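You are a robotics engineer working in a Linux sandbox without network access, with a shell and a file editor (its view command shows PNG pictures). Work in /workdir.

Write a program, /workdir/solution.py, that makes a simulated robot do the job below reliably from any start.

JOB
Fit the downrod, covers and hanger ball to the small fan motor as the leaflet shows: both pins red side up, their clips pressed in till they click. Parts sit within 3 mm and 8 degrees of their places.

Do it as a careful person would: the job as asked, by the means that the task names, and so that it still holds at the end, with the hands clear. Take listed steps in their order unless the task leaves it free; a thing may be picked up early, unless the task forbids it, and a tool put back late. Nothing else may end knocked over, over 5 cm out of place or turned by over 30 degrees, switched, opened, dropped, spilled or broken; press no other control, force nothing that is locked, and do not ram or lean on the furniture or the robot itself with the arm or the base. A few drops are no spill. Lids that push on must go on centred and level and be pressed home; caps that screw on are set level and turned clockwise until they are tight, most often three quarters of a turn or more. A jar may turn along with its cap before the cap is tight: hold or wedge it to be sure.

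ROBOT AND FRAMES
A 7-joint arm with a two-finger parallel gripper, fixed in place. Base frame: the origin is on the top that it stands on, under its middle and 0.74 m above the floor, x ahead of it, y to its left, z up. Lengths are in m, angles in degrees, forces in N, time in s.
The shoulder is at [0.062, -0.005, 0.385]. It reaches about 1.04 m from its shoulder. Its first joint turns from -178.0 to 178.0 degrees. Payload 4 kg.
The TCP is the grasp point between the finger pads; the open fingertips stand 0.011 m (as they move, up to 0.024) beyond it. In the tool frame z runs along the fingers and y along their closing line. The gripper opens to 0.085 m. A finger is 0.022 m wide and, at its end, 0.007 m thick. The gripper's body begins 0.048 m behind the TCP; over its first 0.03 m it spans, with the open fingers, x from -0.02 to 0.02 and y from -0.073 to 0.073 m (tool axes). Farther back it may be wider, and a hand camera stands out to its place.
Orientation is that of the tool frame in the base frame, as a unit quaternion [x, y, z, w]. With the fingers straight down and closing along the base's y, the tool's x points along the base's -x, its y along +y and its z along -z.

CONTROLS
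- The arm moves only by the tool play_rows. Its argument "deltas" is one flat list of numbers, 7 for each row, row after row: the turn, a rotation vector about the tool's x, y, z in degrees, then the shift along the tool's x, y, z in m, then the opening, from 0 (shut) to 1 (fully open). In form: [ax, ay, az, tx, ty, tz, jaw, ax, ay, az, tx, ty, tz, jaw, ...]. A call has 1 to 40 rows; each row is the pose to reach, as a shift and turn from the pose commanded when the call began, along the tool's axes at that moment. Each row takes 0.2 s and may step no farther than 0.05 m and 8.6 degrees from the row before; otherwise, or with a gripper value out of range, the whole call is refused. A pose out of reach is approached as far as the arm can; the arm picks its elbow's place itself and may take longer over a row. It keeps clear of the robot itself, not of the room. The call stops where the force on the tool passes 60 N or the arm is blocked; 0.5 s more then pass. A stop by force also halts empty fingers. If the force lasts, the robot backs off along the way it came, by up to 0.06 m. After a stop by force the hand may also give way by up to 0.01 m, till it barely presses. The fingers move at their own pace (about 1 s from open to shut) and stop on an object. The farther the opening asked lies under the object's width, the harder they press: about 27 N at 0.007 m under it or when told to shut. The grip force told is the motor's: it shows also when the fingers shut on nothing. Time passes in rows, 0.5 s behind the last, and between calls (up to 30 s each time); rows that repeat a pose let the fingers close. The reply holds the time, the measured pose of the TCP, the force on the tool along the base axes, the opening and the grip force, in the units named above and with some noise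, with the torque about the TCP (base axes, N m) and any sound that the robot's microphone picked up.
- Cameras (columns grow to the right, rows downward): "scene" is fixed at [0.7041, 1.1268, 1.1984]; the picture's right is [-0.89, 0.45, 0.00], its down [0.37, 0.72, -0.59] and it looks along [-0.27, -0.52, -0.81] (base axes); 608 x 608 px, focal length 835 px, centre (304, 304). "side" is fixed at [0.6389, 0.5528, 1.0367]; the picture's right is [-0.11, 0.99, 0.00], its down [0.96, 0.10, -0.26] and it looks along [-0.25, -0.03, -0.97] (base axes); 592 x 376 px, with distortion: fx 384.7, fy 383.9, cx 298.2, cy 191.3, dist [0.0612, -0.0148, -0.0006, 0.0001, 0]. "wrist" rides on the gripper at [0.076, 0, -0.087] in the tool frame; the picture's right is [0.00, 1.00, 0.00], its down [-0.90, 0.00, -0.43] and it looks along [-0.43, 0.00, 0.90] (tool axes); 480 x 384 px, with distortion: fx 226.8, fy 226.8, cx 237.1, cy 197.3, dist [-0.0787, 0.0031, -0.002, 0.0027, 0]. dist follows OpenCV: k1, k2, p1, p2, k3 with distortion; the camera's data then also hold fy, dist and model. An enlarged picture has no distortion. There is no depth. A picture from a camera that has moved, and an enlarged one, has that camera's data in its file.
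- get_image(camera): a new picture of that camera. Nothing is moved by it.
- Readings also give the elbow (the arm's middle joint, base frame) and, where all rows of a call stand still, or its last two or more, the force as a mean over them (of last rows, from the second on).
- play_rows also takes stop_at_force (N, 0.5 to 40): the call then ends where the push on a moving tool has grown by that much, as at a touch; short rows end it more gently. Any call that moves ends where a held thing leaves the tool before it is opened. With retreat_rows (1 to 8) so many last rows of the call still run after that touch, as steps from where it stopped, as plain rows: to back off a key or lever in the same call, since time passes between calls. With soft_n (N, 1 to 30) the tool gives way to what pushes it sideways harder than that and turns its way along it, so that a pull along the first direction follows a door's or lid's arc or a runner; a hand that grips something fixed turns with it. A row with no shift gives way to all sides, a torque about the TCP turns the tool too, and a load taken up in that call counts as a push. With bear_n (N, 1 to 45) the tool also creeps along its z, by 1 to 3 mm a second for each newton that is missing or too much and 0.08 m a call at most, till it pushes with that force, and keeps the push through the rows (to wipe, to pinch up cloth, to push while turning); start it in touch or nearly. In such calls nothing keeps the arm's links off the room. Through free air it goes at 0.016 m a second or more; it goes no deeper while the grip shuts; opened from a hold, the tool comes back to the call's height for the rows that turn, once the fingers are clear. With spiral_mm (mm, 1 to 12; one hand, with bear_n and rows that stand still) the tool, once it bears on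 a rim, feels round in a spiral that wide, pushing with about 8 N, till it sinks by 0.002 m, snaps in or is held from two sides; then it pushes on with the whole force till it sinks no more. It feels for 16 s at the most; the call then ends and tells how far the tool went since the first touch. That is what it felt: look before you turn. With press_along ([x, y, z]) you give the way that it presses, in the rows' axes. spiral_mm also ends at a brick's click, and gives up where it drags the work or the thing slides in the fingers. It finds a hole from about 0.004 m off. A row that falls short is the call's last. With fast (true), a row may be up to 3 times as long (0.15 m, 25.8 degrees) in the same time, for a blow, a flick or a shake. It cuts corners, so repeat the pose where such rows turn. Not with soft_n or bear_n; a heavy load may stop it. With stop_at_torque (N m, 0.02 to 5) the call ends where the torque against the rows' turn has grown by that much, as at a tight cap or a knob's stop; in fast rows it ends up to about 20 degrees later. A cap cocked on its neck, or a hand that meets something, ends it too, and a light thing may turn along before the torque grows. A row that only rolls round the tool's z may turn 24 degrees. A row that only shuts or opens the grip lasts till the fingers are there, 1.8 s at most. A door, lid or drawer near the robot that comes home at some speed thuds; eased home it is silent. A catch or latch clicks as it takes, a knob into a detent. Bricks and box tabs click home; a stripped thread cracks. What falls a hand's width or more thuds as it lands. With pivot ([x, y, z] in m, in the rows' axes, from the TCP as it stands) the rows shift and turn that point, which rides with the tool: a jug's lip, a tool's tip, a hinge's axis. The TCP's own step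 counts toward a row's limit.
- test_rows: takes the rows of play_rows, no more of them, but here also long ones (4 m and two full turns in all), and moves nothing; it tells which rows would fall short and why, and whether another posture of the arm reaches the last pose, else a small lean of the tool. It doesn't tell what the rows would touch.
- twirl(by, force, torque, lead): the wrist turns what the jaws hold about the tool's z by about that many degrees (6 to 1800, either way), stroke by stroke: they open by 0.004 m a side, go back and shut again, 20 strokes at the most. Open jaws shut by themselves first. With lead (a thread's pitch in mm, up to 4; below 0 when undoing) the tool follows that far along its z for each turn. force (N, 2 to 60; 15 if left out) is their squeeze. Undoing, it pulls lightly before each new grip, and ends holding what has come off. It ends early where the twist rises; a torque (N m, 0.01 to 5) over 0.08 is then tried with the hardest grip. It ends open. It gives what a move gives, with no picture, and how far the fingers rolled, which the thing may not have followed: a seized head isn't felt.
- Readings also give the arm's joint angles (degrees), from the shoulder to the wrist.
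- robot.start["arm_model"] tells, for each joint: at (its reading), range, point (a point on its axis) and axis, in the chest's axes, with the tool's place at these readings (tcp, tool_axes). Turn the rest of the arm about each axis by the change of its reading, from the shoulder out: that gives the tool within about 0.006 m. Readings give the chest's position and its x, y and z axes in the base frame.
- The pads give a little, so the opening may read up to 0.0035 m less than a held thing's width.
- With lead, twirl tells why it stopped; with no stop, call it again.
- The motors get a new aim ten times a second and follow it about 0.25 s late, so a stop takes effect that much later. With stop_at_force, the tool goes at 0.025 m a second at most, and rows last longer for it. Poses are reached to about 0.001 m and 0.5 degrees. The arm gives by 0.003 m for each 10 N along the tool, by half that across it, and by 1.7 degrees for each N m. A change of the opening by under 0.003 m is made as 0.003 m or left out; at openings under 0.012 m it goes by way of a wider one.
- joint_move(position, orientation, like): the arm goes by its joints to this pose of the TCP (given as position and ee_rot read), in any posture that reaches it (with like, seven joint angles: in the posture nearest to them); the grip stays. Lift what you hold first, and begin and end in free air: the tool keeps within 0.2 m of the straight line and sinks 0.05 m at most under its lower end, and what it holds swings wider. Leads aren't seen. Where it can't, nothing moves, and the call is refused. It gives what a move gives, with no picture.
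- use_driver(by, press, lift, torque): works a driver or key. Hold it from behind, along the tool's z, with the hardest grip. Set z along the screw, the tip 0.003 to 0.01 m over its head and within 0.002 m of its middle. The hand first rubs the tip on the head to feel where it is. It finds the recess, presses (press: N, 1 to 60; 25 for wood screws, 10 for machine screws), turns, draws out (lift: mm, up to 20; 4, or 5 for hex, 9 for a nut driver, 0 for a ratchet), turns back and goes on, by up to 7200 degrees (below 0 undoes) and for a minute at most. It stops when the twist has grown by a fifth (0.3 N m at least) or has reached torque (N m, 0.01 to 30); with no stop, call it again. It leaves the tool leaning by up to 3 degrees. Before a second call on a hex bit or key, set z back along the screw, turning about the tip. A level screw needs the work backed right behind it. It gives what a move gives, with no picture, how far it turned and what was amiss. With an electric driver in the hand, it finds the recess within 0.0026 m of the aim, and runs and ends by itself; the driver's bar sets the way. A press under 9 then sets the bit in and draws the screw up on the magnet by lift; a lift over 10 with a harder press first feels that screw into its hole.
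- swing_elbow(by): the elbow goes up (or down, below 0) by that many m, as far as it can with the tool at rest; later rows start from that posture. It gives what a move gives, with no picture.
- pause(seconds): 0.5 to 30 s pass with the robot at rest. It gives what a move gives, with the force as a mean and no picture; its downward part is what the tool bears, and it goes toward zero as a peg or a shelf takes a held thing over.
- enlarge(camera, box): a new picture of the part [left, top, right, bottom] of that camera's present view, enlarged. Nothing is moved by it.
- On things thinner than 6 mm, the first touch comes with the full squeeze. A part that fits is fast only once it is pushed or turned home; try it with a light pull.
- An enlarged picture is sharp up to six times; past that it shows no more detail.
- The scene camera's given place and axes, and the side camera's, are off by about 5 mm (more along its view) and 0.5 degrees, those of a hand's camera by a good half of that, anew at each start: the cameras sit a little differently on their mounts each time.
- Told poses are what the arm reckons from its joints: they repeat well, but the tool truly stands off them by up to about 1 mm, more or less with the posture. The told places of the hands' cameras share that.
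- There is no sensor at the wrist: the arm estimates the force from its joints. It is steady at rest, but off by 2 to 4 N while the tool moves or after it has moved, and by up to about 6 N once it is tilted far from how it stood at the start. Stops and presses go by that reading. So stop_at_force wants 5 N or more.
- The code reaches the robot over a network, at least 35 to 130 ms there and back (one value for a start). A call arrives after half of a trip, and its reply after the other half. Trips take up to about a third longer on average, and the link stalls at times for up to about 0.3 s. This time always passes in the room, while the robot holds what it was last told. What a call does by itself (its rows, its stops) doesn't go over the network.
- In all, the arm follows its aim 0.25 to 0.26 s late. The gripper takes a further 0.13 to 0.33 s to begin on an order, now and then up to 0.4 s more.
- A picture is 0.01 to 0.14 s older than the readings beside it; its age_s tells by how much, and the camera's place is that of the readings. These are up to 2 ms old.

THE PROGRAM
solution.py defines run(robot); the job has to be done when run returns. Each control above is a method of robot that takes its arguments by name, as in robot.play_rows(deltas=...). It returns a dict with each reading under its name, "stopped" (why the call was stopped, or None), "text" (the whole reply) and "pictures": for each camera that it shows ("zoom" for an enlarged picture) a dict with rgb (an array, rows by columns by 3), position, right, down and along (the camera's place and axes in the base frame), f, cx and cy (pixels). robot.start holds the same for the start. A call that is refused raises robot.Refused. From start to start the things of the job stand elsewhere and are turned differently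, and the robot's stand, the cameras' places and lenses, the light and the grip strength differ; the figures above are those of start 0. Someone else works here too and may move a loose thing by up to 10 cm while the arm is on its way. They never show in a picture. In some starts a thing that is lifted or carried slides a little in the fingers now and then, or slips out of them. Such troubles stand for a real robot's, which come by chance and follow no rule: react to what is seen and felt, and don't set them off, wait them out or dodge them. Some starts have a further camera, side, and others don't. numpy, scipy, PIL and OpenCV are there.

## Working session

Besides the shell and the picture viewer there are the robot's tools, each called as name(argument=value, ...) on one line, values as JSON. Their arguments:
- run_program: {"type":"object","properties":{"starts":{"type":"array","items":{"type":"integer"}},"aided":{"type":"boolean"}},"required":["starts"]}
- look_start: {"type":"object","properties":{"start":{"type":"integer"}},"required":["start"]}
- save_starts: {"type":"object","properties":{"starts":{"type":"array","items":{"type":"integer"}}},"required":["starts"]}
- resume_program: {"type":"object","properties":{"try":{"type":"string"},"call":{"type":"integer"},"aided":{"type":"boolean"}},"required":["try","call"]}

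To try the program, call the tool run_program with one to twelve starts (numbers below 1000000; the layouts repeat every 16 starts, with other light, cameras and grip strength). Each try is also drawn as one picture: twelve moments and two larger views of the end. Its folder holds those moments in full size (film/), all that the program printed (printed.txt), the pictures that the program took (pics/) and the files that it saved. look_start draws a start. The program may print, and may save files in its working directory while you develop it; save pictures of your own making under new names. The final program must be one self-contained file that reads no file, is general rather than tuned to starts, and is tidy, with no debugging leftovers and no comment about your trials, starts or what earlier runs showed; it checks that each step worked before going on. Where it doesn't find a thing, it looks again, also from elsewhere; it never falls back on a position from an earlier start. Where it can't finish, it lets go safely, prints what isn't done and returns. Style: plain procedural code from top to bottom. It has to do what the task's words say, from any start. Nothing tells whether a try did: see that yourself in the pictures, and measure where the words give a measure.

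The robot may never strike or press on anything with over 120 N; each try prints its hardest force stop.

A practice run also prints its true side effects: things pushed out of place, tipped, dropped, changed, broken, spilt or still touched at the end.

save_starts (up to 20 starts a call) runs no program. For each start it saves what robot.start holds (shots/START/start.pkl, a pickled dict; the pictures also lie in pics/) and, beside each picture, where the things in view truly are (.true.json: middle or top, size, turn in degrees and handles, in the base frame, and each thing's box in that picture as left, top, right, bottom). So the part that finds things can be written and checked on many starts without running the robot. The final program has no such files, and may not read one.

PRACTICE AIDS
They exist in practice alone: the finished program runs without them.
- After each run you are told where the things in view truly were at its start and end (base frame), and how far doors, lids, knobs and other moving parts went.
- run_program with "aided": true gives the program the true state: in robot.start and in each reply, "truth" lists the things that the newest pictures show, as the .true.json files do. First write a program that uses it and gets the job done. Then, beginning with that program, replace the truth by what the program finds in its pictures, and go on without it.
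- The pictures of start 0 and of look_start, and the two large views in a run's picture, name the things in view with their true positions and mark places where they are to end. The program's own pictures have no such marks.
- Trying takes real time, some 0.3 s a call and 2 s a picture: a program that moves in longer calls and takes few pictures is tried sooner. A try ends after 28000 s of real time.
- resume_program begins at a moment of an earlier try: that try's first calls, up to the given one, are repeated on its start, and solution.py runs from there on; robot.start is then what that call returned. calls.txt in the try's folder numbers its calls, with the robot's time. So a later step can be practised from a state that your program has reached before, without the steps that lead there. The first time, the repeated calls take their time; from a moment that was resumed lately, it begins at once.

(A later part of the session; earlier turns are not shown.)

```bash
cd /workdir && cat src/g_find.py
```

```text
# ---------------------------------------------------------------- measuring parts

SEEN = 0.55   # the agreement from which a part counts as seen


def tool_now():
    return rig["tool"] @ rig["drift"]


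def pose_of(name):
    return tool_now() @ things[name]["T"] if things[name]["held"] else things[name]["T"]


def middle_of(name):
    return carry(pose_of(name), things[name]["shape"]["bound"][0])


def bystanders(but=None):
    """What may stand between a camera and a part."""
    return [thing for name, thing in things.items() if name != but and not thing.get("lost")]


def share_in_sight(view, name):
    return len(outline(view, things[name], bystanders())[0]) / len(things[name]["shape"]["lines"])


def both_cameras(point, size):
    wrist, scene = close_up("wrist", point, size), close_up("scene", point, size)
    scene["drift"] = wrist["drift"]
    return [wrist, scene]


def frame_size(shape):
    return 2.3 * shape["bound"][1] + 20


def doubt_resting(body, spread):
    """Doubts a pose along and about the base's axes through the middle of the part."""
    return doubt(body, spread, inverse(body["T"]) @ shift(carry(body["T"], body["shape"]["bound"][0])))


def agreement(found):
    """The share of an outline that lies on edges, over several views, each counted by how much of it it shows.

    A view that agrees counts for more than one that doesn't, since something unknown may stand in that one's way."""
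    weights = np.minimum(found[:, 1], 0.3) * (0.3 + found[:, 0])
    return float(found[:, 0] @ weights / max(weights.sum(), 0.15))


def best_fit(views, bodies, free, others, searches):
    """Fits the free bodies, the drift and the scene camera, with ever wider searches while a body sits badly.

    Changes nothing; returns the first body's agreement, and each unknown with its fitted pose."""
    unknowns = [*free, views[0]["drift"], views[1]["lens"]]
    start, best = [u["T"] for u in unknowns], None
    for search in searches:
        found = fit([(view, body) for body in bodies for view in views], unknowns, search, others)
        quality = [agreement(rows) for rows in found.reshape(len(bodies), len(views), 2)]
        if best is None or sum(quality) > sum(best[0]) + 0.03:
            best = quality, [(u, u["T"]) for u in unknowns]
        for u, T in zip(unknowns, start):
            u["T"] = T
        if min(best[0]) > 0.75:
            break
    return best[0][0], best[1]


def observe(views, free, fixed=()):
    """Refits the free things to the views, and the arm's drift by the fixed ones.

    Returns the agreement of the first of the free things; if that one is not seen, nothing is changed."""
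    bodies = [things[name] for name in (*free, *fixed)]
    quality, fitted = best_fit(views, bodies, bodies[:len(free)], bystanders(), (0, 4, 12))
    if quality > SEEN:
        for unknown, T in fitted:
            unknown["T"] = T
        rig["drift"] = views[0]["drift"]["T"]
    return quality


def match(view, part, body, points, tangents, reach):
    """Slides an outline and the part's colours over the picture by up to reach mm. Returns the best score and its shift."""
    steps = int(reach * pixels_per_mm(view, body))
    scores = shift_scores(view, body, *pixels_and_normals(view, body, points, tangents), steps)
    colours = patches(part, placed(body, view), eye_pose(view)[:3, 3])
    for colour, probes in colours:
        weight = 0.35 if colour == "other" else 0.6
        scores *= 1 - weight + weight * slide([colour_maps(view)[colour]] * len(probes), project(view, probes), steps)
    _, score, _, jump = cv2.minMaxLoc(scores)
    telling = part != "pin" or any(colour == "red" for colour, _ in colours)
    return score * (1.0 if telling else 0.75), np.subtract(jump, steps)


def tint(views, part, body, others):
    """How well the colours at a part's place match its own, in the views that show them."""
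    matches = {}
    for view in views:
        for colour, probes in patches(part, placed(body, view), eye_pose(view)[:3, 3]):
            probes = probes[in_sight(view, probes, others)]
            if len(probes):
                matches.setdefault(colour, []).append(sample(colour_maps(view)[colour], project(view, probes)[None]).mean())
    return float(np.mean([np.mean(values) for values in matches.values()] or [1.0]))


def likeliest(views, name, guesses):
    """Fits the most promising of these guesses at a part. Returns the best one's agreement, its tint and itself."""
    part, others, rated = kind(name), bystanders(name), []

    def promise(body):
        outlines = [(view, *outline(view, body, others)) for view in views]
        return sum(match(view, part, body, points[::2], tangents[::2], 4)[0] for view, points, tangents in outlines if len(points) > 24)

    for body in sorted(guesses, key=promise, reverse=True)[:5]:
        quality, fitted = best_fit(views, [body], [body], others, (0, 5))
        body["T"] = fitted[0][1]
        rated.append((quality, 0.4 + 0.6 * tint(views, part, body, others), body))
    return max(rated, key=lambda rating: rating[0] * rating[1])


# ---------------------------------------------------------------- finding the parts

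def attitudes(part, fallen):
    """For each way that a part may rest, its poses turned about the vertical."""
    found = []
    for rest in rests(part)[:None if fallen else 1]:
        upright, large = abs(rest[2, 2]) > 0.999, SHAPES[part]["bound"][1] > 50
        step = 360 if upright and part not in ("ball", "clip") else 5 if large else 12
        rolls = (0, 90, 180, 270) if part == "pin" and rest[2, 2] > 0.9 else (0,)
        found.append([turn(Z, yaw) @ rest @ turn(X, roll) for yaw in range(0, 180 if upright and part != "clip" else 360, step) for roll in rolls])
    return found


def scan(view, part, spots, poses, reach):
    """Slides the part in each pose over the picture, up to reach mm from each spot. Returns pairs of score and pose."""
    shape, eye, found = SHAPES[part], eye_pose(view)[:3, 3], []
    for spot, pose in product(spots, poses):
        body = dict(T=shift(spot) @ pose, shape=shape, held=False)
        points, tangents = edges_from(shape, carry(inverse(body["T"]), eye))
        chosen = np.linspace(0, len(points) - 1, 130).astype(int)
        chosen = chosen[~hidden(carry(body["T"], points[chosen]), eye, shape, body["T"])]
        score, jump = match(view, part, body, points[chosen], tangents[chosen], reach)
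        middle = carry(body["T"], shape["bound"][0])
        found.append((score, shift(on_plane(view, project(view, middle) + jump, middle[2]) - middle) @ body["T"]))
    return found


def best_first(found, least):
    return [T for score, T in sorted(found, key=lambda pair: -pair[0]) if score > least]


def sweep(view, part, fallen):
    """Scans all of the board and the table round it that the view shows. Returns poses, the likeliest first."""
    found = []
    for poses in attitudes(part, fallen):
        pitch = np.clip(2600 / carry(poses[0], SHAPES[part]["skin"])[:, 2].max(), 25, 130)
        spots = carry(kit(), [(x + pitch / 2, y + pitch / 2, BOARD_TOP) for x in np.arange(-450, 450, pitch)
                              for y in np.arange(-225, 165, pitch)])
        found += scan(view, part, spots[in_picture(view, project(view, spots), -pitch / 3)], poses, 0.6 * pitch)
    return best_first(found, 0.25)


def floor_gap(T, shape):
    """How far a part at T is above the board and the table."""
    x, y, z = carry(inverse(kit()) @ T, shape["skin"]).T
    return np.min(z - BOARD_TOP * (SHAPES["board"]["distance"](np.c_[x, y, 0 * z + 1]) < 0))


def variants(part, T, eye):
    """Guesses at a part that is seen at about T: turned about its axis and, at the board's edge, tilted."""
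    shape = SHAPES[part]
    middle = carry(T, shape["bound"][0])
    edge = np.abs(carry(inverse(kit()), middle)[:2] - SHAPES["board"]["bound"][0][:2]) - [360, 160]
    astride = bool(abs(edge.max()) < shape["bound"][1])
    if part == "pin":
        tilts = [turn(np.cross(Z, T[:3, 0]), tilt) for tilt in (0, -6, -12, 9, 17, 24)]
        spins = [turn(X, roll) for roll in (0, 90, 180, 270)]
    else:
        tilts = [turn(kit()[:3, 1 - np.argmax(edge)], tilt) for tilt in (0, 12, -12)]
        spins = [turn(Z, spin) for spin in (range(0, 180, 15) if part in ("rod", "ball") else (0,))]
    guesses = []
    for (tilt, on_table), spin in product([(tilts[0], True)] * astride + [(tilt, False) for tilt in tilts[:9 if astride else 1]], spins):
        pose = turned_about(T @ spin, middle, tilt)
        for _ in range(2):
            gap = carry(pose, shape["skin"])[:, 2].min() if on_table else floor_gap(pose, shape)
            pose = shift((middle - eye) * gap / (eye[2] - middle[2])) @ pose
        guesses.append(doubt_resting(dict(T=pose, shape=shape, held=False), [3, 3, 2, *[5 if astride else 2] * 2, 8]))
    return guesses


def recognise(name, T, fallen=None):
    """Looks closely for a part at T or, if told whether it may have fallen, in any pose there. Returns whether it is found."""
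    part, shape = kind(name), SHAPES[kind(name)]
    middle = carry(T, shape["bound"][0])
    views = both_cameras(middle, frame_size(shape) + 15)
    guesses = [doubt_resting(dict(T=T, shape=shape, held=False), [3, 3, 2, 2, 2, 8])]
    if fallen is not None:
        poses = [pose for poses in attitudes(part, fallen) for pose in poses]
        rough = best_first(scan(views[0], part, [[*middle[:2], BOARD_TOP]], poses, 20), 0.15)[:4]
        guesses = [guess for pose in rough for guess in variants(part, pose, eye_pose(views[0])[:3, 3])]
    if guesses:
        quality, colour, body = likeliest(views, name, guesses)
        if max(quality * colour, quality - 0.3) > (0.78 if part == "clip" else 0.58) and is_vacant(name, body["T"]):
            things[name] = dict(body, quality=quality)
            return True
    return False


def look_for(name, view, poses, fallen):
    """Looks at the part's holder and then at the first few different places of these poses. Returns whether it is found."""
    if any(recognise(name, T) for T in holder_poses(name)):
        return True
    tried = []
    for T in poses():
        middle = carry(T, SHAPES[kind(name)]["bound"][0])
        new = len(tried) < 4 and all(np.linalg.norm(middle - other) > 20 for other in tried)
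        if new and is_vacant(name, T) and len(in_sight(view, middle[None], bystanders(name))):
            tried.append(middle)
            if recognise(name, T, fallen):
                return True
    return False


def search(names, near=()):
    """Looks down on the table from one place after another, first over the given points, till the parts are found."""
    missing, fallen = list(names), len(near) > 0
    lookouts = [carry(inverse(kit()), point)[:2] for point in near]
    for x, y in lookouts + [(230, -50), (-230, -50), (0, -130), (330, -150), (-330, -150), (150, 60), (-150, 60)]:
        with suppress(Trouble):
            over(x, y)
            view = mosaic()
            swept = cache(lambda part: sweep(view, part, fallen))
            missing = [name for name in missing if not look_for(name, view, lambda: swept(kind(name)), fallen)]
        if not missing:
            return
    raise Impasse("not found: " + ", ".join(missing))
```

```bash
cd /workdir && sed -n 1,300p src/h_fit.py
```

```text
# ---------------------------------------------------------------- places on the motor

# In the leaflet's order: what each part goes on, and its seat in that part's frame.
SEATS = {"rod": ("motor", (0, 0, 91)), "lower pin": ("motor", (SLEEVE, 0, LOWER_HOLE)),
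         "lower clip": ("lower pin", (-PIN_HOLE, 0, -9.8)), "cover": ("rod", (0, 0, -9)), "ring": ("cover", (0, 0, 62)),
         "canopy": ("cover", (0, 0, 72)), "ball": ("rod", (0, 0, 104)), "upper pin": ("ball", (SLEEVE, 0, BALL_HOLE)),
         "upper clip": ("upper pin", (-PIN_HOLE, 0, -9.8))}
# How far from its seat a part is halted to be lined up, and from where on it has entered its way there.
HALTS = dict(rod=(62, 46, 40, 35), pin=(58, 51, 48.5, 46), clip=(24, 21, 18, 15.3), cover=(185, 168, 163, 112),
             ring=(120, 104, 36, 30), canopy=(110, 94, 24, 19), ball=(72, 60, 55, 51))
ENTRY = dict(rod=32, pin=42, clip=12, cover=160, ring=99, canopy=89, ball=48)
# The point of a part to look at while it is fitted, and how much round it.
FOCUS = dict(rod=((0, 0, 10), 110), pin=((-30, 0, 0), 90), clip=((0, 3, 12), 55), cover=((0, 0, 45), 150),
             ring=((0, 0, 0), 100), canopy=((0, 0, 20), 150), ball=((0, 0, 15), 100))
# How far a fitted part may have shifted since it was last seen.
PLAY = dict(rod=(0.2, 0.2, 0.2, 0.6, 0.6, 1), pin=(0.8, 0.3, 0.3, 2.5, 0.6, 0.6), clip=(1, 1, 1.5, 3, 3, 4),
            cover=(0.6, 0.6, 0.5, 0.6, 0.6, 1), ring=(0.6, 0.6, 1, 1, 1, 1), canopy=(0.8, 0.8, 1, 1, 1, 1),
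            ball=(0.8, 0.8, 0.4, 0.7, 0.7, 1.5))
IN_THE_FINGERS = np.array([1.5, 0.4, 1.5, 1.5, 3, 1.5])


def way_out(name):
    """The direction, in the part's frame, from which it is pushed to its seat."""
    return X if kind(name) == "pin" else Z


def seat_of(name, short=0.0):
    """Where a part is to end, or so far short of that. A clip stands upright in its pin's hole, however the pin has rolled."""
    host, place = SEATS[name]
    T = things[host]["T"]
    if kind(name) == "clip":
        hole, upright = [-PIN_HOLE, 0, 0], seat_of(host)
        T = shift(carry(T, hole) - carry(upright, hole)) @ upright
    return T @ shift(place + short * way_out(name))


def off_seat(name):
    return inverse(seat_of(name)) @ pose_of(name)


def misfit(name):
    """How far a part is short of its seat, how far beside the way to it, and by how much it is turned."""
    D = off_seat(name)
    short = float(D[:3, 3] @ way_out(name))
    angle = angle_between(D[:3, 2], Z) if things[name]["shape"].get("plain") else apart(D, np.eye(4))[1]
    return short, float(np.linalg.norm(D[:3, 3] - short * way_out(name))), angle


def roll_of(name):
    """How far a pin or a clip is turned about the pin's axis."""
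    return heading(off_seat(name)[1:3, 1])


def is_seated(name):
    short, beside, angle = misfit(name)
    return np.hypot(short, beside) < 2.5 and angle < (4 if name in ("rod", "ball") else 6)


def is_entered(name):
    """Whether the part is so far on its way that it can only be moved along it."""
    short, beside, _ = misfit(name)
    return -10 < short < ENTRY[kind(name)] and beside < 12


def is_done(name):
    thing = things[name]
    return not thing["held"] and not thing.get("lost") and ("clicked" in thing if kind(name) == "clip" else is_seated(name))


# ---------------------------------------------------------------- watching the part at hand

def hosts_of(name):
    """The fitted parts to measure along with this one, each allowed its play, and the motor if it is near."""
    host = SEATS[name][0]
    free = [n for n in (host, "ball" if name == "upper clip" else "rod") if n not in ("motor", name)]
    for n in free:
        doubt(things[n], PLAY[kind(n)])
    return list(dict.fromkeys(free)), ["motor"] if name in ("rod", "lower pin", "lower clip", "cover") else []


def doubt_grip(body, way, spread):
    return doubt(body, spread, inverse(body["T"]) @ shift(way["pinch"]))


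def slid_guesses(name):
    """Ways in which the held part may have slid down or swung between the pads, or been squared up by them."""
    thing = things[name]
    pinch, down, starts = thing["way"]["pinch"], unit(-tool_now()[2, :3] * [1, 0, 1]), [thing["T"]]
    if kind(name) == "pin":
        face = max((side * thing["T"][:3, k] for k in (1, 2) for side in (1, -1)), key=lambda normal: normal[1])
        starts = [turned_about(thing["T"], pinch, aligning(face, Y))] + starts * (angle_between(face, Y) > 4)
    poses = [shift(length * down) @ turned_about(T, pinch, turn(Y, angle))
             for T, angle, length in product(starts, range(-36, 37, 9), (0, 5, 10, 15))]
    return [doubt_grip(dict(T=T, shape=thing["shape"], held=True), thing["way"], 2 * IN_THE_FINGERS) for T in poses]


def finds_it_slid(name):
    """Looks whether the held part sits quite differently from what was thought, and if so takes note of that."""
    thing = things[name]
    views = both_cameras(middle_of(name), frame_size(thing["shape"]) + 30)
    before = best_fit(views, [thing], [thing], bystanders(), (0,))[0]
    quality, _, body = likeliest(views, name, slid_guesses(name))
    if quality < max(SEEN, before + 0.04):
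        return False
    thing.update(T=body["T"], anchor=body["T"], quality=0.0)
    return True


def sees_load(name, free=(), fixed=(), wider=0.0):
    """Measures how the held part sits in the fingers, together with the given things. Returns whether it is seen.

    The wrist camera alone tells little of a part's place between the pads: it only corrects what both cameras saw last."""
    thing, (point, size) = things[name], FOCUS[kind(name)]
    for again in (True, False):
        views = both_cameras(carry(pose_of(name), point), size + wider)
        wrist, scene = (share_in_sight(view, name) for view in views)
        if wrist + scene < 0.2:
            return True
        slack = 1.0 if scene > 0.2 else 0.1 if kind(name) == "clip" else 0.4
        thing["T"] = thing["T" if scene > 0.2 else "anchor"]
        doubt_grip(thing, thing["way"], IN_THE_FINGERS * [slack, 1, slack, 1, slack, 1])
        quality = observe(views, [name, *free], fixed)
        if quality > max(0.7, thing["quality"] - 0.07) or not (again and finds_it_slid(name)):
            break
    thing.update(quality=quality, anchor=thing["T" if scene > 0.2 else "anchor"])
    return quality > SEEN


def look_at_load(name, wider=0.0):
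    """Measures the held part against what it is to go on."""
    if not sees_load(name, *hosts_of(name), wider):
        raise Trouble(f"the {name} is not seen in the fingers")


def has_slid(name):
    """Whether the part sits in the fingers too differently from the grip that was planned."""
    way = things[name]["way"]
    distance, angle = apart(*(T @ shift(way["pinch"]) for T in (way["T"], inverse(things[name]["T"]))))
    return distance > 3 or angle > 6


def follow_motor():
    """Measures whether the motor has slid on the board, with the rod in it."""
    motor = doubt(things["motor"], [2, 2, 0.02, 0.01, 0.01, 0.7])
    before = motor["T"]
    observe(both_cameras(carry(before, [0, 0, 105]), 90), ["motor"])
    things["rod"]["T"] = motor["T"] @ inverse(before) @ things["rod"]["T"]


def sees_in_place(name):
    """Measures a part that rests on the motor against what it rests on. Returns whether it is seen."""
    thing = doubt(things[name], 3 * np.array(PLAY[kind(name)]))
    free, fixed = hosts_of(name)
    thing["quality"] = observe(both_cameras(middle_of(name), frame_size(thing["shape"]) + 25), [name, *free], fixed)
    return thing["quality"] > SEEN


def look_at_resting(name):
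    thing = things[name]
    if is_entered(name):
        sees_in_place(name)
    else:
        tilt = 4 if kind(name) == "pin" else 2
        doubt_resting(thing, [1, 1, 0.7, 2, 2, 2] if kind(name) == "clip" else [2, 2, 1, tilt, tilt, 3])
        thing["quality"] = observe(both_cameras(middle_of(name), frame_size(thing["shape"])), [name])
    if thing["quality"] < SEEN:
        thing["lost"] = True
        raise Trouble(f"the {name} is not seen where it was")


def inspect_pin(name):
    """Looks down on a pin in its hole for how far it is in and where its red face points."""
    thing, seat = things[name], seat_of(name)
    head = carry(thing["T"], 5.5 * X)
    look_from(head, heading(seat[:3, 0]), 0, 200)
    follow_motor() if name == "lower pin" else observe(both_cameras(middle_of("ball"), 120), *hosts_of(name))
    guesses = [doubt(dict(T=seat_of(name, short) @ turn(X, roll), shape=thing["shape"], held=False), [3, 0.5, 0.5, 8, 1, 1])
               for roll in range(0, 360, 15) for short in {0, 6 * round(misfit(name)[0] / 6), 6}]
    quality, _, body = likeliest(both_cameras(middle_of(name), 110), name, guesses)
    thing.update(T=body["T"], lost=quality < SEEN)


def look_at_fitted(name):
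    """Measures a part that has been let go on the motor, if need be from other sides; if it is not there, it is lost."""
    thing, short = things[name], misfit(name)[0]
    sunk = shift(-short * seat_of(name)[:3, 2]) @ thing["T"]
    guesses = [thing["T"]] if kind(name) in ("pin", "clip") or short < 1 else [sunk, thing["T"]]
    for azimuth in (None, 0, 90, -90):
        if azimuth is not None:
            look_from(middle_of(name), outward(middle_of(name)) + azimuth, -5, 260)
        for thing["T"] in guesses:
            thing["lost"] = not sees_in_place(name)
            if not thing["lost"]:
                return


# ---------------------------------------------------------------- taking and laying down

def steer(name, pose, **how):
    """Moves the held part from where it is seen to be to the pose."""
    return glide(pose @ inverse(pose_of(name)) @ rig["aim"], **how)


def withdraw(distance=50.0):
    """Takes the open hand away by the clearest of a few straight ways."""
    back, closing = -rig["aim"][:3, 2], rig["aim"][:3, 1]

    def room(way):
        poses = [shift(way * h) @ tool_now() for h in (3, 7, 12, 20, 30, distance)]
        return sum(min(hand_room(T, rig["width"], ["table"]), 4) for T in poses) - 100 * (not in_reach(poses[-1], 3))

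    inward = unit((rig["arm"]["points"][0] - rig["aim"][:3, 3]) * [1, 1, 0])
    ways = [Z, back, unit(back + Z), unit(back + 0.5 * inward), unit(Z + 0.5 * inward), unit(back - 0.5 * back[2] * Z)]
    way = max(ways, key=room)
    glide(shift(10 * unit(way - closing * (way @ closing))) @ rig["aim"], shift(way * distance) @ rig["aim"], pace=8)


def let_go(name):
    """Opens the fingers, for a clip no wider than the rod beside it allows, and takes the hand away."""
    thing = things[name]
    thing.update(T=pose_of(name), held=False)
    for opening in (5.5, 6.5, 8) if kind(name) == "clip" else (thing["way"]["opening"],):
        if rig["width"] < thing["gripped"] + 2:
            set_jaws(opening)
    withdraw()


def pick(name, way):
    """Comes down on the part and takes it. Returns False if it turns out not to lie as the grip needs it."""
    thing = things[name]
    if kind(name) == "clip":
        look_from(middle_of(name), heading(-thing["T"][:3, 0]), 25, 190)
        look_at_resting(name)
    set_jaws(way["opening"])
    travel(above(thing["T"] @ way["T"], 45))
    for height in (15, 0):
        look_at_resting(name)
        onto = thing["T"] @ way["T"]
        if np.isinf(cost_of_taking(name, way, onto, -0.8)):
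            return False
        if glide(above(onto, height) @ inverse(tool_now()) @ rig["aim"], pace=3 if height else 1.5, stop_at_force=8):
            raise Trouble(f"the hand met something on its way to the {name}")
    in_hand = shift((inverse(tool_now()) @ onto)[:3, 3] * [1, 0, 1]) @ inverse(way["T"])
    set_jaws(max(0.0, way["width"] - 8))
    if rig["width"] > way["width"] + 1:
        glide(rig["aim"], dwell=3)
    if not max(0.5, way["width"] - 4) < rig["width"] < way["width"] + 2.5:
        set_jaws(way["opening"])
        raise Trouble(f"the fingers did not close on the {name}")
    thing.update(T=in_hand, anchor=in_hand, held=True, way=way, gripped=rig["width"])
    return True


def lift(name):
    glide(shift(0, 0, 30) @ rig["aim"], raised(rig["aim"], 45), pace=4)
    if not sees_load(name):
        raise Trouble(f"the {name} is not seen in the fingers")


def sidesteps(name, step):
    """Small steps to the sides of a part's way in, first across the edges of the cross holes."""
    first = Z if kind(name) == "pin" else X
    return [step * k * side for k in (1, 2, 3) for side in (first, -first, Y, -Y)]


def lay_down(name, place):
    """Sets the held part down by feel, then looks how it has come to rest."""
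    travel(shift(0, 0, 45) @ place @ inverse(things[name]["T"]))
    for height in (28, 14) if kind(name) in ("rod", "clip") else (6,):
        sees_load(name)
        steer(name, shift(0, 0, height) @ place, pace=4, stop_at_force=6)
    for aside in [0 * X] + sidesteps(name, 0.5):
        steer(name, shift(0, 0, -0.5) @ place @ shift(aside), pace=1.2, stop_at_force=6)
        if kind(name) != "clip" or pose_of(name)[2, 3] < place[2, 3] + 4:
            break
        steer(name, shift(0, 0, 13) @ place @ shift(aside), pace=2)
    let_go(name)
    if kind(name) != "clip":
        look_from(middle_of(name), outward(middle_of(name)), -10, 260)
        if not recognise(name, things[name]["T"], fallen=True):
            things[name]["lost"] = True


def put_aside(name):
    """Lays the held part down on an open spot: upright if the grip allows that, else as it hangs."""
    part, way = kind(name), present_grip(name)
    for gap, rest in product((0, 12), (rests(part)[0], grounded(part, pose_of(name)))):
        for poses in places(name, rest) if clears_floor(part, shift(0, 0, gap) @ rest, way) else []:
            for _, place in cheapest(poses, lambda T: cost_of_taking(name, way, shift(0, 0, gap) @ T @ way["T"], -0.8), 18):
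                return lay_down(name, shift(0, 0, gap) @ place)
    raise Impasse(f"there is no place to put the {name} down")


def goals_for(name, first, last=0.0):
    """The ways through which the part may go, from so far short of its seat to so far.

    A symmetric part may go in with a spin; a pin that lies rolled in its hole may be left with some of that roll."""
    options = [(0, 0, 0)]
    if things[name]["shape"].get("plain"):
        options = [(0, spin, 0) for spin in range(0, 360, 15)]
```

```bash
cd /workdir && sed -n 300,600p src/h_fit.py
```

```text
        options = [(0, spin, 0) for spin in range(0, 360, 15)]
    elif name in ("rod", "ball"):
        options = [(abs(wrapped(spin - heading(off_seat(name)[:3, 0]))), spin, 0) for spin in (0, 180)]
    elif kind(name) == "pin" and is_entered(name):
        options += [(5 * abs(roll), 0, roll) for roll in range(-150, 151, 15) if abs(roll) < abs(roll_of(name)) - 20]
    stops = [last, *[-2] * (kind(name) == "clip"), *np.linspace(last, first, int((first - last) / 45) + 2)[1:]]
    return [dict(cost=cost, spin=spin, roll=roll, short=last,
                 poses=[seat_of(name, short) @ turn(Z, spin) @ turn(X, roll) for short in stops]) for cost, spin, roll in options]


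def aimed(name, way, goal):
    """The grip together with where it is to leave the part. A symmetric part's turn is counted from that goal."""
    thing, spin = things[name], turn(Z, goal["spin"])
    thing["T"] = thing["T"] @ inverse(spin)
    return dict(way, T=spin @ way["T"], short=goal["short"], roll=goal["roll"])


def exchange(name):
    """Names the other end of the rod its top, or gives the name of the first pin or clip to the second."""
    if name == "rod":
        things[name]["T"] = things[name]["T"] @ shift(0, 0, ROD_LENGTH) @ turn(Y, 180)
    else:
        twin = name.replace("lower", "upper")
        things[name], things[twin] = things[twin], things[name]


def choose_plan(name):
    """A grip, then either the goal to push the part to or the place to lay it down for a better grip."""
    if is_entered(name):
        return plan_taking(name, goals_for(name, max(misfit(name)[0], 0)), relay=False)
    choice = not things[name]["held"] and name in ("rod", "lower pin", "lower clip")
    for last, relay in product((0, 14) if kind(name) == "pin" else (0,), (False, True)):
        for _ in range(1 + choice):
            if plan := plan_taking(name, goals_for(name, HALTS[kind(name)][0], last), relay):
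                return plan
            if choice:
                exchange(name)
    return None


def fetch(name):
    """Gets the part into a grip in which it can be fitted."""
    for _ in range(10):
        lost = [n for n, thing in things.items() if thing.get("lost")]
        if lost and not held():
            search(lost, [middle_of(n) for n in lost])
        plan, entered = choose_plan(name), is_entered(name)
        if plan is None and held():
            free_hand()
            continue
        if plan is None:
            raise Impasse(f"there is no way to take the {name}")
        way, goal, place = plan
        if goal:
            way = aimed(name, way, goal)
        if held():
            things[name].update(way=way, anchor=things[name]["T"])
        elif not pick(name, way):
            continue
        elif not entered:
            lift(name)
        if not has_slid(name):
            if goal:
                return
            lay_down(name, place)
    raise Trouble(f"the {name} could not be taken")


# ---------------------------------------------------------------- fitting parts

def push(name, short, force, pace=1.5):
    """Pushes the held part on till it is so far short of its seat. Returns whether it met that force first."""
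    way = seat_of(name)[:3, :3] @ way_out(name)
    return glide(shift(way * (short - misfit(name)[0])) @ rig["aim"], pace=pace, stop_at_force=force)


def shows_clip(name, stations):
    """Whether the scene camera sees the clip at the first of these stations, and the hand can go through them all."""
    tools = [seat_of(name) @ shift(station) @ inverse(things[name]["T"]) for station in stations]
    points = hand_points(rig["width"])
    if not can_stand(tools[0], 4) or any(clearance(carry(T, points)) < 3 for T in steps_through(tools, 8)):
        return False
    view = dict(make_view(rig["cameras"]["scene"], "scene"), tool=tools[0], links=links(postures(tools[0], rig["joints"])[0], 14))
    return share_in_sight(view, name) > 0.45


def stations_of(name):
    """Where the part is halted on its way in, from its seat. A clip is first held where both cameras see it."""
    halts = [short * way_out(name) for short in HALTS[kind(name)]]
    if kind(name) != "clip":
        return halts
    beside = np.array([-30.0, 0, 44])
    ways = [[beside]] + [[beside + farther, beside] for farther in ((0, 0, 40), (-40, 0, 0), (-30, -40, 40), (-40, 0, 60), (-80, -40, 40))]
    return next((way for way in ways if shows_clip(name, way)), ways[0]) + halts


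def bring_in(name):
    """Carries the held part to its way in and along that till it is about to enter. Returns False if it slides on the way."""
    stations = stations_of(name)
    travel(seat_of(name) @ shift(stations[0]) @ inverse(things[name]["T"]))
    for here, onward in zip(stations, stations[1:]):
        look_at_load(name, wider=2 * np.linalg.norm(np.cross(here, way_out(name))))
        if has_slid(name) and not is_entered(name):
            return False
        if steer(name, seat_of(name) @ shift(onward), pace=3, stop_at_force=8):
            break
    return True


def roll_upright(name):
    """Rolls a pin, by its head or by its clip, till it stands as this grip is to leave it."""
    pin, most = name.replace("clip", "pin"), 5 if kind(name) == "clip" else 90
    for _ in range(4):
        look_at_load(name)
        roll = max(roll_of(pin), roll_of(name), key=abs) - things[name]["way"]["roll"]
        if abs(roll) < 3.5:
            return
        axis, angles = pose_of(pin), np.linspace(0, -np.clip(0.9 * roll, -most, most), 2 + int(abs(roll) / 10))[1:]
        glide(*[turned_about(rig["aim"], axis[:3, 3], turn(axis[:3, 0], a)) for a in angles], pace=1, stop_at_force=8)


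def slide_home(name):
    """Pushes the part to its seat; where it catches on an edge, eases it back and tries a little to the side.

    A pin goes in short strokes, since one that has caught pushes the motor along."""
    end, caught, tries = things[name]["way"]["short"], np.inf, 0
    length, beyond, slack, step = (8, 1.2, 1.2, 0.5) if kind(name) == "pin" else (200, 0.6, 3.5, 0.9)
    for _ in range(40):
        left = misfit(name)[0]
        target = max(end - beyond, caught - length / 2 if left > caught else left - length)
        stopped = push(name, target, min(7 + tries / 2, 10))
        if name == "lower pin":
            follow_motor()
        look_at_load(name)
        left = misfit(name)[0]
        if left < end + slack * (2 if stopped else 1):
            return
        if stopped or left > target + (2 if kind(name) == "pin" else 3.5):
            push(name, left + (3 if stopped else 5), 15)
            if left < caught - 2:
                if kind(name) != "pin":
                    look_at_load(name)
                    steer(name, seat_of(name, misfit(name)[0]), pace=1, stop_at_force=12)
                line, tries = rig["aim"][:3, 3], 0
            if tries == len(sidesteps(name, step)):
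                break
            axes = seat_of(name)[:3, :3]
            aside = ((line - rig["aim"][:3, 3]) @ axes + sidesteps(name, step)[tries]) * (1 - way_out(name))
            glide(shift(axes @ aside) @ rig["aim"], pace=1)
            caught, tries = left, tries + 1
    raise Trouble(f"the {name} does not slide home")


def find_hole(name):
    """Sinks the clip's straight leg into the pin's hole."""
    for aside in sidesteps(name, 0.6)[:6]:
        push(name, min(misfit(name)[0], 5), 6, pace=0.8)
        look_at_load(name)
        short, beside, _ = misfit(name)
        if short < 8 and beside < 2.2:
            return
        if short < 11.5 or abs(roll_of(SEATS[name][0])) > 10:
            break
        push(name, HALTS["clip"][-2], 15)
        look_at_load(name)
        steer(name, seat_of(name, HALTS["clip"][-1]) @ shift(aside), pace=3, stop_at_force=8)
    raise Trouble(f"the {name} does not find the pin's hole")


def press_down(name):
    """Presses the clip down in small steps till it is heard to snap, and takes the load off again.

    Under load the arm gives way to the side, which would twist the clip; each step makes up for that."""
    short, pin_out = misfit(name)[0], max(0.0, misfit(SEATS[name][0])[0] - 0.6)
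    seat = seat_of(name, short) @ shift(-pin_out, 0, 0)
    down, centring = -seat[:3, 2], shift(seat[:3, 3] - pose_of(name)[:3, 3])
    unloaded, line, bias = centring @ rig["aim"], carry(centring, rig["tool"][:3, 3]), rig["force"]

    def depth():
        return (rig["tool"][:3, 3] - line) @ down

    def step(length):
        off = line - rig["tool"][:3, 3]
        glide(shift(off + (length - off @ down) * down) @ rig["aim"], pace=0.7)

    for _ in range(24):
        if "snap" in rig["heard"] or np.linalg.norm(rig["force"] - bias) > 32 or depth() > short + 7:
            break
        step(1.2)
    glide(shift(down * (depth() + 0.3)) @ unloaded, pace=1.5)
    step(0)


def click_home(name):
    rig["heard"] = ""
    find_hole(name)
    press_down(name)
    if "snap" not in rig["heard"]:
        raise Trouble(f"the {name} did not click")
    things[name]["clicked"] = True
    roll_upright(name)


def fit_held(name):
    """Fits the part that is held, lets go and looks at it. Does nothing more if it slides on its way there."""
    if not is_entered(name):
        if not bring_in(name):
            return
    elif kind(name) == "pin":
        roll_upright(name)
    else:
        look_at_load(name)
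        steer(name, seat_of(name, misfit(name)[0] + 0.5), pace=3, stop_at_force=8)
    click_home(name) if kind(name) == "clip" else slide_home(name)
    let_go(name)
    look_at_fitted(name)


def back_off(name):
    """Gets the hand away from the work. A part that would stay where it is on its way in is left there."""
    if not held():
        return withdraw()
    short, beside, _ = misfit(name)
    if is_entered(name) and dict(clip="clicked" in things[name], pin=short < 22).get(kind(name), True):
        let_go(name)
    elif beside < 12 and short < HALTS[kind(name)][0]:
        push(name, HALTS[kind(name)][0], 15)


def free_hand():
    """Lets go of what is held, if anything: where it is, or else on the board."""
    if held():
        back_off(held())
    if held():
        put_aside(held())


def recover(name):
    """After trouble, backs off and looks at what may have been upset. A clip is kept in the fingers."""
    back_off(name)
    if held() and kind(name) != "clip":
        put_aside(name)
    elif not held() and is_entered(name):
        look_at_fitted(name)
    if kind(name) == "clip":
        inspect_pin(SEATS[name][0])


def fit_part(name):
    """Fetches the part, fits it and checks it, and for a clip its pin too; tries anew when something goes wrong."""
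    pin, troubled = name.replace("clip", "pin"), False
    for _ in range(12):
        try:
            if troubled:
                recover(name)
            troubled = False
            if pin != name and not is_done(pin):
                free_hand()
                fit_part(pin)
            if is_done(name):
                return
            fetch(name)
            fit_held(name)
        except Impasse:
            raise
        except Trouble as trouble:
            print(f"Trying again: {trouble}.")
            troubled = True
    raise Impasse(f"the {name} could not be fitted")


def survey():
    """Finds the kit, measures the cameras on it and finds the parts."""
    find_kit()
    calibrate()
    over(230, -50)
    calibrate_scene_camera()
    for name in ("lower clip", "upper clip"):
        things[name] = estimate(holder_poses(name)[0], PLAY["clip"], SHAPES["clip"])
    search(["cover", "canopy", "rod", "ball", "ring", "lower pin", "upper pin"])


def run(robot):
    set_up(robot)
    left = list(SEATS)
    try:
        survey()
        while left:
            fit_part(left[0])
            left.pop(0)
    except (Trouble, robot.Refused) as trouble:
        print(f"Stopped: {trouble}. Not fitted: {', '.join(left)}.")
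    with suppress(Trouble, robot.Refused):
        free_hand()
        glide(raised(rig["aim"], 60), stop_at_force=15)
    amiss = [name for name in SEATS if name not in left and not is_done(name)]
    if amiss:
        print(f"No longer seen to sit right: {', '.join(amiss)}.")
```

```bash
cd /workdir && cat t/trace.py t/full.py t/resume.py dev.py t/p7.py t/q1.py; ls t; ls runs | tail -30; df -h . | tail -1
```

```text
# ======== development tracing
import pickle, time, traceback
np.set_printoptions(precision=1, suppress=True, linewidth=200)
_log = [None]; _n = [0]; _t0 = time.time()
def log(*a):
    if _log[0] is None: _log[0] = open('log.txt', 'a', buffering=1)
    print(*a, file=_log[0])
def pose_text(T):
    return '%s %s' % (np.round(T[:3, 3], 1), np.round(Rotation.from_matrix(T[:3, :3]).as_euler('ZYX', degrees=True), 1))
def in_kit(T):
    return inverse(kit()) @ T if 'motor' in things else T
class Traced:
    def __init__(s, robot): s.r = robot; s.start = robot.start; s.Refused = robot.Refused; s.n = 0
    def __getattr__(s, name):
        def call(**k):
            extra = {a: b for a, b in k.items() if a not in ('deltas', 'position', 'orientation', 'like')}
            try: r = getattr(s.r, name)(**k)
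            except s.Refused as e:
                log('  REFUSED', name, e, np.round(k.get('like', 0))); raise
            s.n += 1
            if 'position' in r:
                T = shift(1000 * np.array(r['position'])); T[:3, :3] = Rotation.from_quat(r['ee_rot']).as_matrix()
                known = ('stopped', 'text', 't', 'position', 'ee_rot', 'force', 'wrist_torque', 'width', 'grasp_force', 'joint angles', 'elbow', "joints allow a turn about the tool's z of", 'chest position', 'chest axes', 'truth', 'pictures')
                log(' #%d' % s.n, name[:5], extra or '', 't', r['t'], pose_text(in_kit(T)), 'F', in_kit(np.eye(4))[:3, :3] @ r['force'], 'w', round(r['width'] * 1000, 1), ('STOP ' + r['stopped'][11:50]) if r['stopped'] else '', {a: b for a, b in r.items() if a not in known and a != 'mean force' and not a.startswith('stopped')} or '', np.round(r['joint angles']).astype(int) if name == 'joint_move' else '')
            else: log(' #%d' % s.n, name, k.get('camera', r['text'][:200]))
            if 'truth' in r: rig['truth'] = r['truth']
            return r
        return call
_make_view = make_view
def make_view(picture, camera):
    v = _make_view(picture, camera); _n[0] += 1; v['id'] = _n[0]
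    with open('view%03d.pkl' % _n[0], 'wb') as f:
        pickle.dump(dict(picture={k: (cv2.imencode('.png', np.asarray(x).astype(np.uint8))[1] if k == 'rgb' else x) for k, x in picture.items()}, camera=camera, joints=rig['joints'], arm=rig['arm'], tool=rig['tool'], width=rig['width'], mount=rig['mount'], drift=rig['drift'], call=getattr(rig['robot'], 'n', 0),
                         lens={k: l['T'] for k, l in rig['lens'].items()}, things={k: (t['T'], t['held']) for k, t in things.items()}, truth=rig.get('truth')), f)
    log('   view', _n[0], camera)
    return v

def checkpoint(label):
    n = rig['robot'].n
    state = dict(rig={k: v for k, v in rig.items() if k != 'robot' and not isinstance(k, tuple)}, things={k: {a: b for a, b in t.items() if a != 'shape'} for k, t in things.items()}, n=n, view=_n[0])
    pickle.dump(state, open('state%03d.pkl' % n, 'wb')); log('==== checkpoint', label, 'call', n)
def restore(robot, run, n):
    state = pickle.load(open('/workdir/runs/%s/state%03d.pkl' % (run, n), 'rb'))
    rig.clear(); things.clear(); rig.update(state['rig'], robot=Traced(robot)); rig['robot'].n = state['n']; _n[0] = state['view']
    for k, t in state['things'].items(): things[k] = dict(t, shape=SHAPES[k.split()[-1]])
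    log('restored', run, n, 'off by', np.array(robot.start['position']) * 1000 - rig['tool'][:3, 3] if 'position' in robot.start else '')

def _wrap(name, after):
    f = globals()[name]
    def g(*a, **k):
        t = time.process_time(); before = {n: th['T'] for n, th in things.items()}
        r = f(*a, **k); after(r, before, time.process_time() - t, *a, **k); return r
    globals()[name] = g
_last = {}
_wrap('fit', lambda r, b, t, *a, **k: _last.update(found=r.round(2).tolist()))
def _obs(r, before, t, views, free, fixed=()):
    log('OBSERVE', 'ok' if r > SEEN else 'BAD', free, list(fixed), '%.2f' % r, _last['found'][:2], 'drift', pose_text(rig['drift']))
    for n in free:
        m = ''
        if n in SEATS and SEATS[n][0] in things and misfit(n)[1] < 40: m = 'misfit %s' % np.round(misfit(n), 1)
        log('     ', n, 'change', pose_text(inverse(before[n]) @ things[n]['T']), 'now', pose_text(in_kit(pose_of(n))), m)
_wrap('observe', _obs)
def _lik(r, before, t, views, name, guesses):
    log('LIKELIEST', name, 'of', len(guesses), 'q %.2f colour %.2f' % r[:2], pose_text(inverse(things[name]['T']) @ r[2]['T'] if r[2]['held'] else in_kit(r[2]['T'])), 'cpu %.0f' % t)
_wrap('likeliest', _lik)
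_wrap('recognise', lambda r, b, t, name, T, fallen=None: log('RECOGNISE', name, r, fallen, pose_text(in_kit(T)), 'cpu %.0f' % t))
_wrap('finds_it_slid', lambda r, b, t, name: log('SLID?', name, r))
_wrap('stations_of', lambda r, b, t, name: log('STATIONS', name, np.round(r[:2]).tolist()) if 'clip' in name else None)
_wrap('shows_clip', lambda r, b, t, name, s: log('shows', s[0], r))
def _plan(r, before, t, name, goals, relay=True):
    log('PLAN', name, 'cpu %.0f' % t, None if r is None else (pose_text(r[0]['T']), 'cost %.0f' % r[0]['cost'], 'place ' + pose_text(in_kit(r[2])) if r[2] is not None else 'direct short %.0f roll %.0f' % (r[1]['short'], r[1]['roll'])))
_wrap('plan_taking', _plan)
_wrap('calibrate', lambda *a: log('CALIBRATE', _last['found'], pose_text(rig['lens']['wrist']['T'])))
_wrap('calibrate_scene_camera', lambda *a: log('SCENE', _last['found'], pose_text(rig['lens']['scene']['T'])))
_wrap('survey', lambda *a: checkpoint('survey'))
def _done(r, b, t, name):
    log('DONE', name, np.round(misfit(name), 1), pose_text(in_kit(pose_of(name)))); rig['done'] = rig.get('done', []) + [name]; checkpoint(name)
_wrap('fit_part', _done)
def _announce(name):
    f = globals()[name]
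    def g(*a, **k):
        log('>>', name, *[x for x in a if isinstance(x, (str, float, int))]); return f(*a, **k)
    globals()[name] = g
for _f in ('pick', 'lift', 'lay_down', 'bring_in', 'slide_home', 'click_home', 'let_go', 'recover', 'put_aside', 'inspect_pin', 'find_hole', 'press_down', 'roll_upright', 'stand_tall', 'search'): _announce(_f)
def _trouble(self, *a): log('TROUBLE', *a); Exception.__init__(self, *a)
Trouble.__init__ = _trouble
_run = run
def run(robot):
    try: _run(Traced(robot))
    except Exception:
        log(traceback.format_exc()); print(traceback.format_exc()[-400:])
    log('END real', int(time.time() - _t0))
def run(robot):
    restore(robot, *open('/workdir/resume.txt').read().split()[:1], int(open('/workdir/resume.txt').read().split()[1]))
    try:
        for name in SEATS:
            if name not in rig.get('done', []): fit_part(name)
    except Exception:
        log(traceback.format_exc()); print(traceback.format_exc()[-400:])
import json,numpy as np,cv2
from PIL import Image
def load(path):
    c=json.load(open(path[:-4]+'.json')); c={k:(np.array(v) if isinstance(v,list) else v) for k,v in c.items()}
    c['rgb']=np.array(Image.open(path).convert('RGB')); return c
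def pr(c,P):
    d=np.array(P)-c['position']; z=d@c['along']
    return np.stack([c['f']*(d@c['right'])/z+c['cx']-.5,c['f']*(d@c['down'])/z+c['cy']-.5],-1)
def rect(c,O,ex,ey,xr,yr,res=0.1,grid=5,shift=(0,0)):
    """rectified picture on a plane, mm grid"""
    xs=np.arange(xr[0],xr[1],res); ys=np.arange(yr[1],yr[0],-res)
    X,Y=np.meshgrid(xs,ys); P=np.array(O)+(X[...,None]*np.array(ex)+Y[...,None]*np.array(ey))/1000
    uv=(pr(c,P)+shift).astype(np.float32); im=cv2.remap(c['rgb'],uv[...,0],uv[...,1],cv2.INTER_CUBIC)
    ov=im.copy()
    for x in range(int(np.ceil(xr[0]/grid))*grid,int(xr[1]),grid):
        u=int(round((x-xr[0])/res)); cv2.line(ov,(u,0),(u,len(ys)),(0,255,255),1); 
    for y in range(int(np.ceil(yr[0]/grid))*grid,int(yr[1]),grid):
        v=int(round((yr[1]-y)/res)); cv2.line(ov,(0,v),(len(xs),v),(0,255,255),1)
    im=cv2.addWeighted(im,.75,ov,.25,0)
    for x in range(int(np.ceil(xr[0]/grid))*grid,int(xr[1]),grid): cv2.putText(im,str(x),(int((x-xr[0])/res)+1,10),0,.35,(255,0,255))
    for y in range(int(np.ceil(yr[0]/grid))*grid,int(yr[1]),grid): cv2.putText(im,str(y),(0,int((yr[1]-y)/res)-1),0,.35,(255,0,255))
    return im
def tile(ims,cols,out):
    h=max(i.shape[0] for i in ims);w=max(i.shape[1] for i in ims)
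    W=np.zeros((h*((len(ims)+cols-1)//cols),w*cols,3),np.uint8)
    for k,i in enumerate(ims): W[(k//cols)*h:(k//cols)*h+i.shape[0],(k%cols)*w:(k%cols)*w+i.shape[1]]=i
    Image.fromarray(W).save(out)
import pickle,core
from core import *
np.set_printoptions(precision=2,suppress=True,linewidth=200)
def lenses(): return dict(wrist=estimate(np.eye(4),[3,3,4,.3,.3,.3]),scene=estimate(np.eye(4),[5,5,10,.5,.5,.5]))
def view(run,n,lens=None):
    d=pickle.load(open(f'runs/{run}/view{n:03d}.pkl','rb')); p=d['picture']; p['rgb']=cv2.imdecode(p['rgb'],1)
    if lens is None:
        lens=lenses()
        for k in lens: lens[k]['T']=d['lens'][k]
    if 'arm' not in rig: set_up(types.SimpleNamespace(start=pickle.load(open('shots/0/start.pkl','rb'))))
    if 'arm' in d: rig['arm']=d['arm']
    rig['joints']=d['joints'] if 'joints' in d else (postures(d['tool'],np.zeros(7)) or [np.zeros(7)])[0]
    rig.update(tool=d['tool'],width=d['width'],mount=d['mount'],lens=lens,drift=d.get('drift',np.eye(4)))
    v=make_view(p,d['camera']); v.update(id=n,things=d['things'],truth=d['truth'],call=d['call'],reading=d['tool']); return v
def draw(v,bodies=(),scale=1,others=(),text='',crop=None):
    im=cv2.resize(v['rgb'],None,fx=scale,fy=scale,interpolation=cv2.INTER_CUBIC if scale>1 else cv2.INTER_AREA)
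    for b in bodies:
        P,T=outline(v,b,[o for o in others if o is not b])
        for u in (project(v,carry(placed(b,v),P))+.5)*scale-.5: im[min(int(round(u[1])),im.shape[0]-1),min(int(round(u[0])),im.shape[1]-1)]=(255,0,255)
    if crop: im=np.ascontiguousarray(im[int(crop[1]*scale):int(crop[3]*scale),int(crop[0]*scale):int(crop[2]*scale)])
    cv2.putText(im,f"{v.get('id','')} {text}",(2,12),0,.45,(0,255,255)); return im
def pt(T): return '%s %s'%(np.round(T[:3,3],2),np.round(Rotation.from_matrix(T[:3,:3]).as_euler('ZYX',degrees=True),2))
from scipy.spatial import cKDTree
from scipy.optimize import least_squares
def refine(pairs,unknowns,par,rebuild,reaches=(6,4,3,2),others=(),psig=2.0):
    """joint fit of poses and shape parameters; rebuild(par) resets the bodies' shapes"""
    keys=list(par); p00=np.array([par[k] for k in keys],float)
    for reach in reaches:
        rebuild(par); obs=[]; pairs=[(v,b) for v,b in pairs if len(outline(v,b,[o for o in others if o is not b])[0])>3]
        for v,b in pairs:
            P,T=outline(v,b,[o for o in others if o is not b]); px,n=pixels_and_normals(v,b,P,T); o,c=nearest_edges(v,px,n,reach)
            obs.append((P,T,px+o[:,None]*n,n,np.sqrt(c)))
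        T0=[u['T'].copy() for u in unknowns]; last=[None]
        def res(x):
            if last[0] is None or np.any(last[0]!=x[:len(keys)]):
                par.update(zip(keys,x)); rebuild(par); last[0]=x[:len(keys)].copy()
            out=[(x[:len(keys)]-p00)/psig]
            for i,u in enumerate(unknowns):
                d=x[len(keys)+6*i:][:6]; u['T']=T0[i]@shift(d[:3])@turn(d[3:]); E=inverse(u['prior'])@u['T']; out.append(np.r_[E[:3,3],turn_vector(E)]/u['spread'])
            for (v,b),(P,T,t,n,c) in zip(pairs,obs):
                Q,U=edges_from(b['shape'],carry(inverse(placed(b,v)),eye_pose(v)[:3,3]))
                j=cKDTree(np.c_[Q,3*U]).query(np.c_[P,3*T])[1]
                Q=Q[j]+U[j]*np.sum((P-Q[j])*U[j],1)[:,None]
                r=np.sum((project(v,carry(placed(b,v),Q))-t)*n,1); s=0.4*reach
                out.append(c*r/np.sqrt(1+(r/s)**2))
            return np.concatenate(out)
        x=np.r_[[par[k] for k in keys],np.zeros(6*len(unknowns))]
        for it in range(3):
            r=res(x); J=np.array([(res(x+0.004*e)-r)/0.004 for e in np.eye(len(x))]).T
            d=np.linalg.lstsq(J,-r,rcond=None)[0]
            x=min((x+a*d for a in (0,.1,.3,.6,1)),key=lambda y:np.sum(res(y)**2))
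        res(x)
    print({k:round(float(v),2) for k,v in par.items()},np.array([support(v,b,others) for v,b in pairs]))

import types,glob
def truth_of(n):
    tr={}
    for f in sorted(glob.glob(f'shots/{n}/pics/*.true.json')):
        for t in json.load(open(f))['things']: tr[(t['name'],tuple(t['centre']))]=t
    return list(tr.values())
def true_things(tr):
    out={}
    rod=[t for t in tr if 'short' in t['name']][0]
    K=shift(rod['centre'][0]*1000,rod['centre'][1]*1000,0)@turn(Z,rod['yaw']-25)@shift(-175,-65,0)
    for n in ('motor','board','holders'): out[n]=estimate(K,[1,1,.4,.05,.05,.3],SHAPES[n])
    k=0
    for t in tr:
        n=t['name'].split()[-1].replace('downrod','rod'); T=shift(np.array(t['centre'])*1000)@turn(Z,t['yaw'])
        if n=='pin':
            k+=1; R=turn(Y,-t['tilt']) if t['tilt']<60 else turn(Y,-5)@turn(X,90)
            out['pin %d'%k]=estimate(T@R@shift(16,0,0),[1]*6,SHAPES['pin'])
        elif n in ('rod','cover','ring','canopy','ball'):
            if t['tilt']>2: T=shift(T[:3,3])@turn(K[:3,0],t['tilt'])
            out[n]=estimate(T@shift(0,0,-SHAPES[n]['bound'][0][2]),[1]*6,SHAPES[n])
    for i,(x,y) in enumerate(CLIP_BLOCKS): out['clip %d'%(i+1)]=estimate(K@shift(x,y-3.5,13.2)@turn(X,1.),[1]*6,SHAPES['clip'])
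    return out
def world(n):
    st=pickle.load(open(f'shots/{n}/start.pkl','rb')); set_up(types.SimpleNamespace(start=st)); things.update(true_things(truth_of(n))); return st
def state(run,n):
    s=pickle.load(open(f'runs/{run}/state{n:03d}.pkl','rb')); rig.clear(); things.clear(); rig.update(s['rig'])
    for k,t in s['things'].items(): things[k]=dict(t,shape=SHAPES[k.split()[-1]])
# planner on fallen parts at random places
import sys,core,time,warnings
from dev import *
warnings.simplefilter('ignore')
rng=np.random.default_rng(int(sys.argv[1]))
for name,ri in (('rod',1),('ball',1),('ball',2),('cover',1),('canopy',1),('upper pin',1),('upper pin',0),('lower clip',1),('ring',0)):
  for rep in range(2):
    n=int(rng.integers(16)); world(n); K=kit()
    for a,b in (('pin 1','lower pin'),('pin 2','upper pin'),('clip 1','lower clip'),('clip 2','upper clip')): things[b]=things.pop(a)
    for m in SEATS:
        if m==name: break
        things[m]['T']=seat_of(m)
    part=kind(name); base=carry(inverse(K),things[name]['T'][:3,3])
    for _ in range(200):
        xy=np.clip(base[:2]+rng.normal(0,50,2),[-330,-170],[330,100])
        T=K@shift(*xy,9)@turn(Z,rng.uniform(0,360))@rests(part)[ri]@(turn(Z,rng.uniform(0,360)) if part in('rod','ball') else turn(X,90*rng.integers(4)) if part=='pin' else np.eye(4))
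        if clearance(carry(T,SHAPES[part]['skin']),[name,'board','table'])>3: break
    things[name]['T']=T; out=[]; t=time.process_time()
    for k in range(5):
        r=choose_plan(name)
        out.append('NONE' if r is None else 'w%.0f%s'%(r[0]['width'],' done' if r[2] is None else ' tilt %.0f'%angle_between(r[2][:3,2],Z)))
        if r is None or r[2] is None: break
        things[name]['T']=r[2]
    print(name,ri,'layout',n,pt(inverse(K)@T),out,'cpu %.0f'%(time.process_time()-t),flush=True)
from dev import *
import time
state('017_start128',336)
for n,t in things.items(): print(n, pt(inverse(kit())@t['T']), t.get('lost'))
print('arm', carry(inverse(kit()), rig['arm']['points'][1]), rig['arm']['range'], rig['arm']['span'])
name='ring'
goals=goals_for(name,HALTS[name][0],0)
ways=grips('ring'); known={}
for w in ways[:48:4]:
    c=[cost_of_fitting(name,w,g,known) for g in goals]
    print(pt(w['T']), np.round(c,0), cost_of_taking(name,w,things[name]['T']@w['T']))
b1.py
c1.py
c2.py
cal1.py
cal2.py
cams.py
cap.py
clipsum.py
col1.py
collect.py
collect2.py
collect3.py
crop.py
dbg1.py
dbg2.py
dbg3.py
fit1.py
fit2.py
fit3.py
fit4.py
full.py
hold.py
kit1.py
lens.pkl
mech.py
mock.py
o1.py
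o2.py
o3.py
off.py
p3.py
p5.py
p6.py
p7.py
plan1.py
plan2.py
q1.py
q2.py
r1.py
r2.py
resume.py
scan1.py
trace.py
015_start109
015_start111
015_start96
015_start97
015_start98
015_start99
016_start112
016_start113
016_start114
016_start115
016_start117
016_start119
016_start120
016_start122
016_start124
016_start125
016_start126
016_start127
017_start128
017_start129
017_start130
017_start131
017_start132
017_start133
017_start134
017_start135
017_start136
017_start137
017_start140
017_start143
/dev/vda        252G  5.7G   76G   7% /
```

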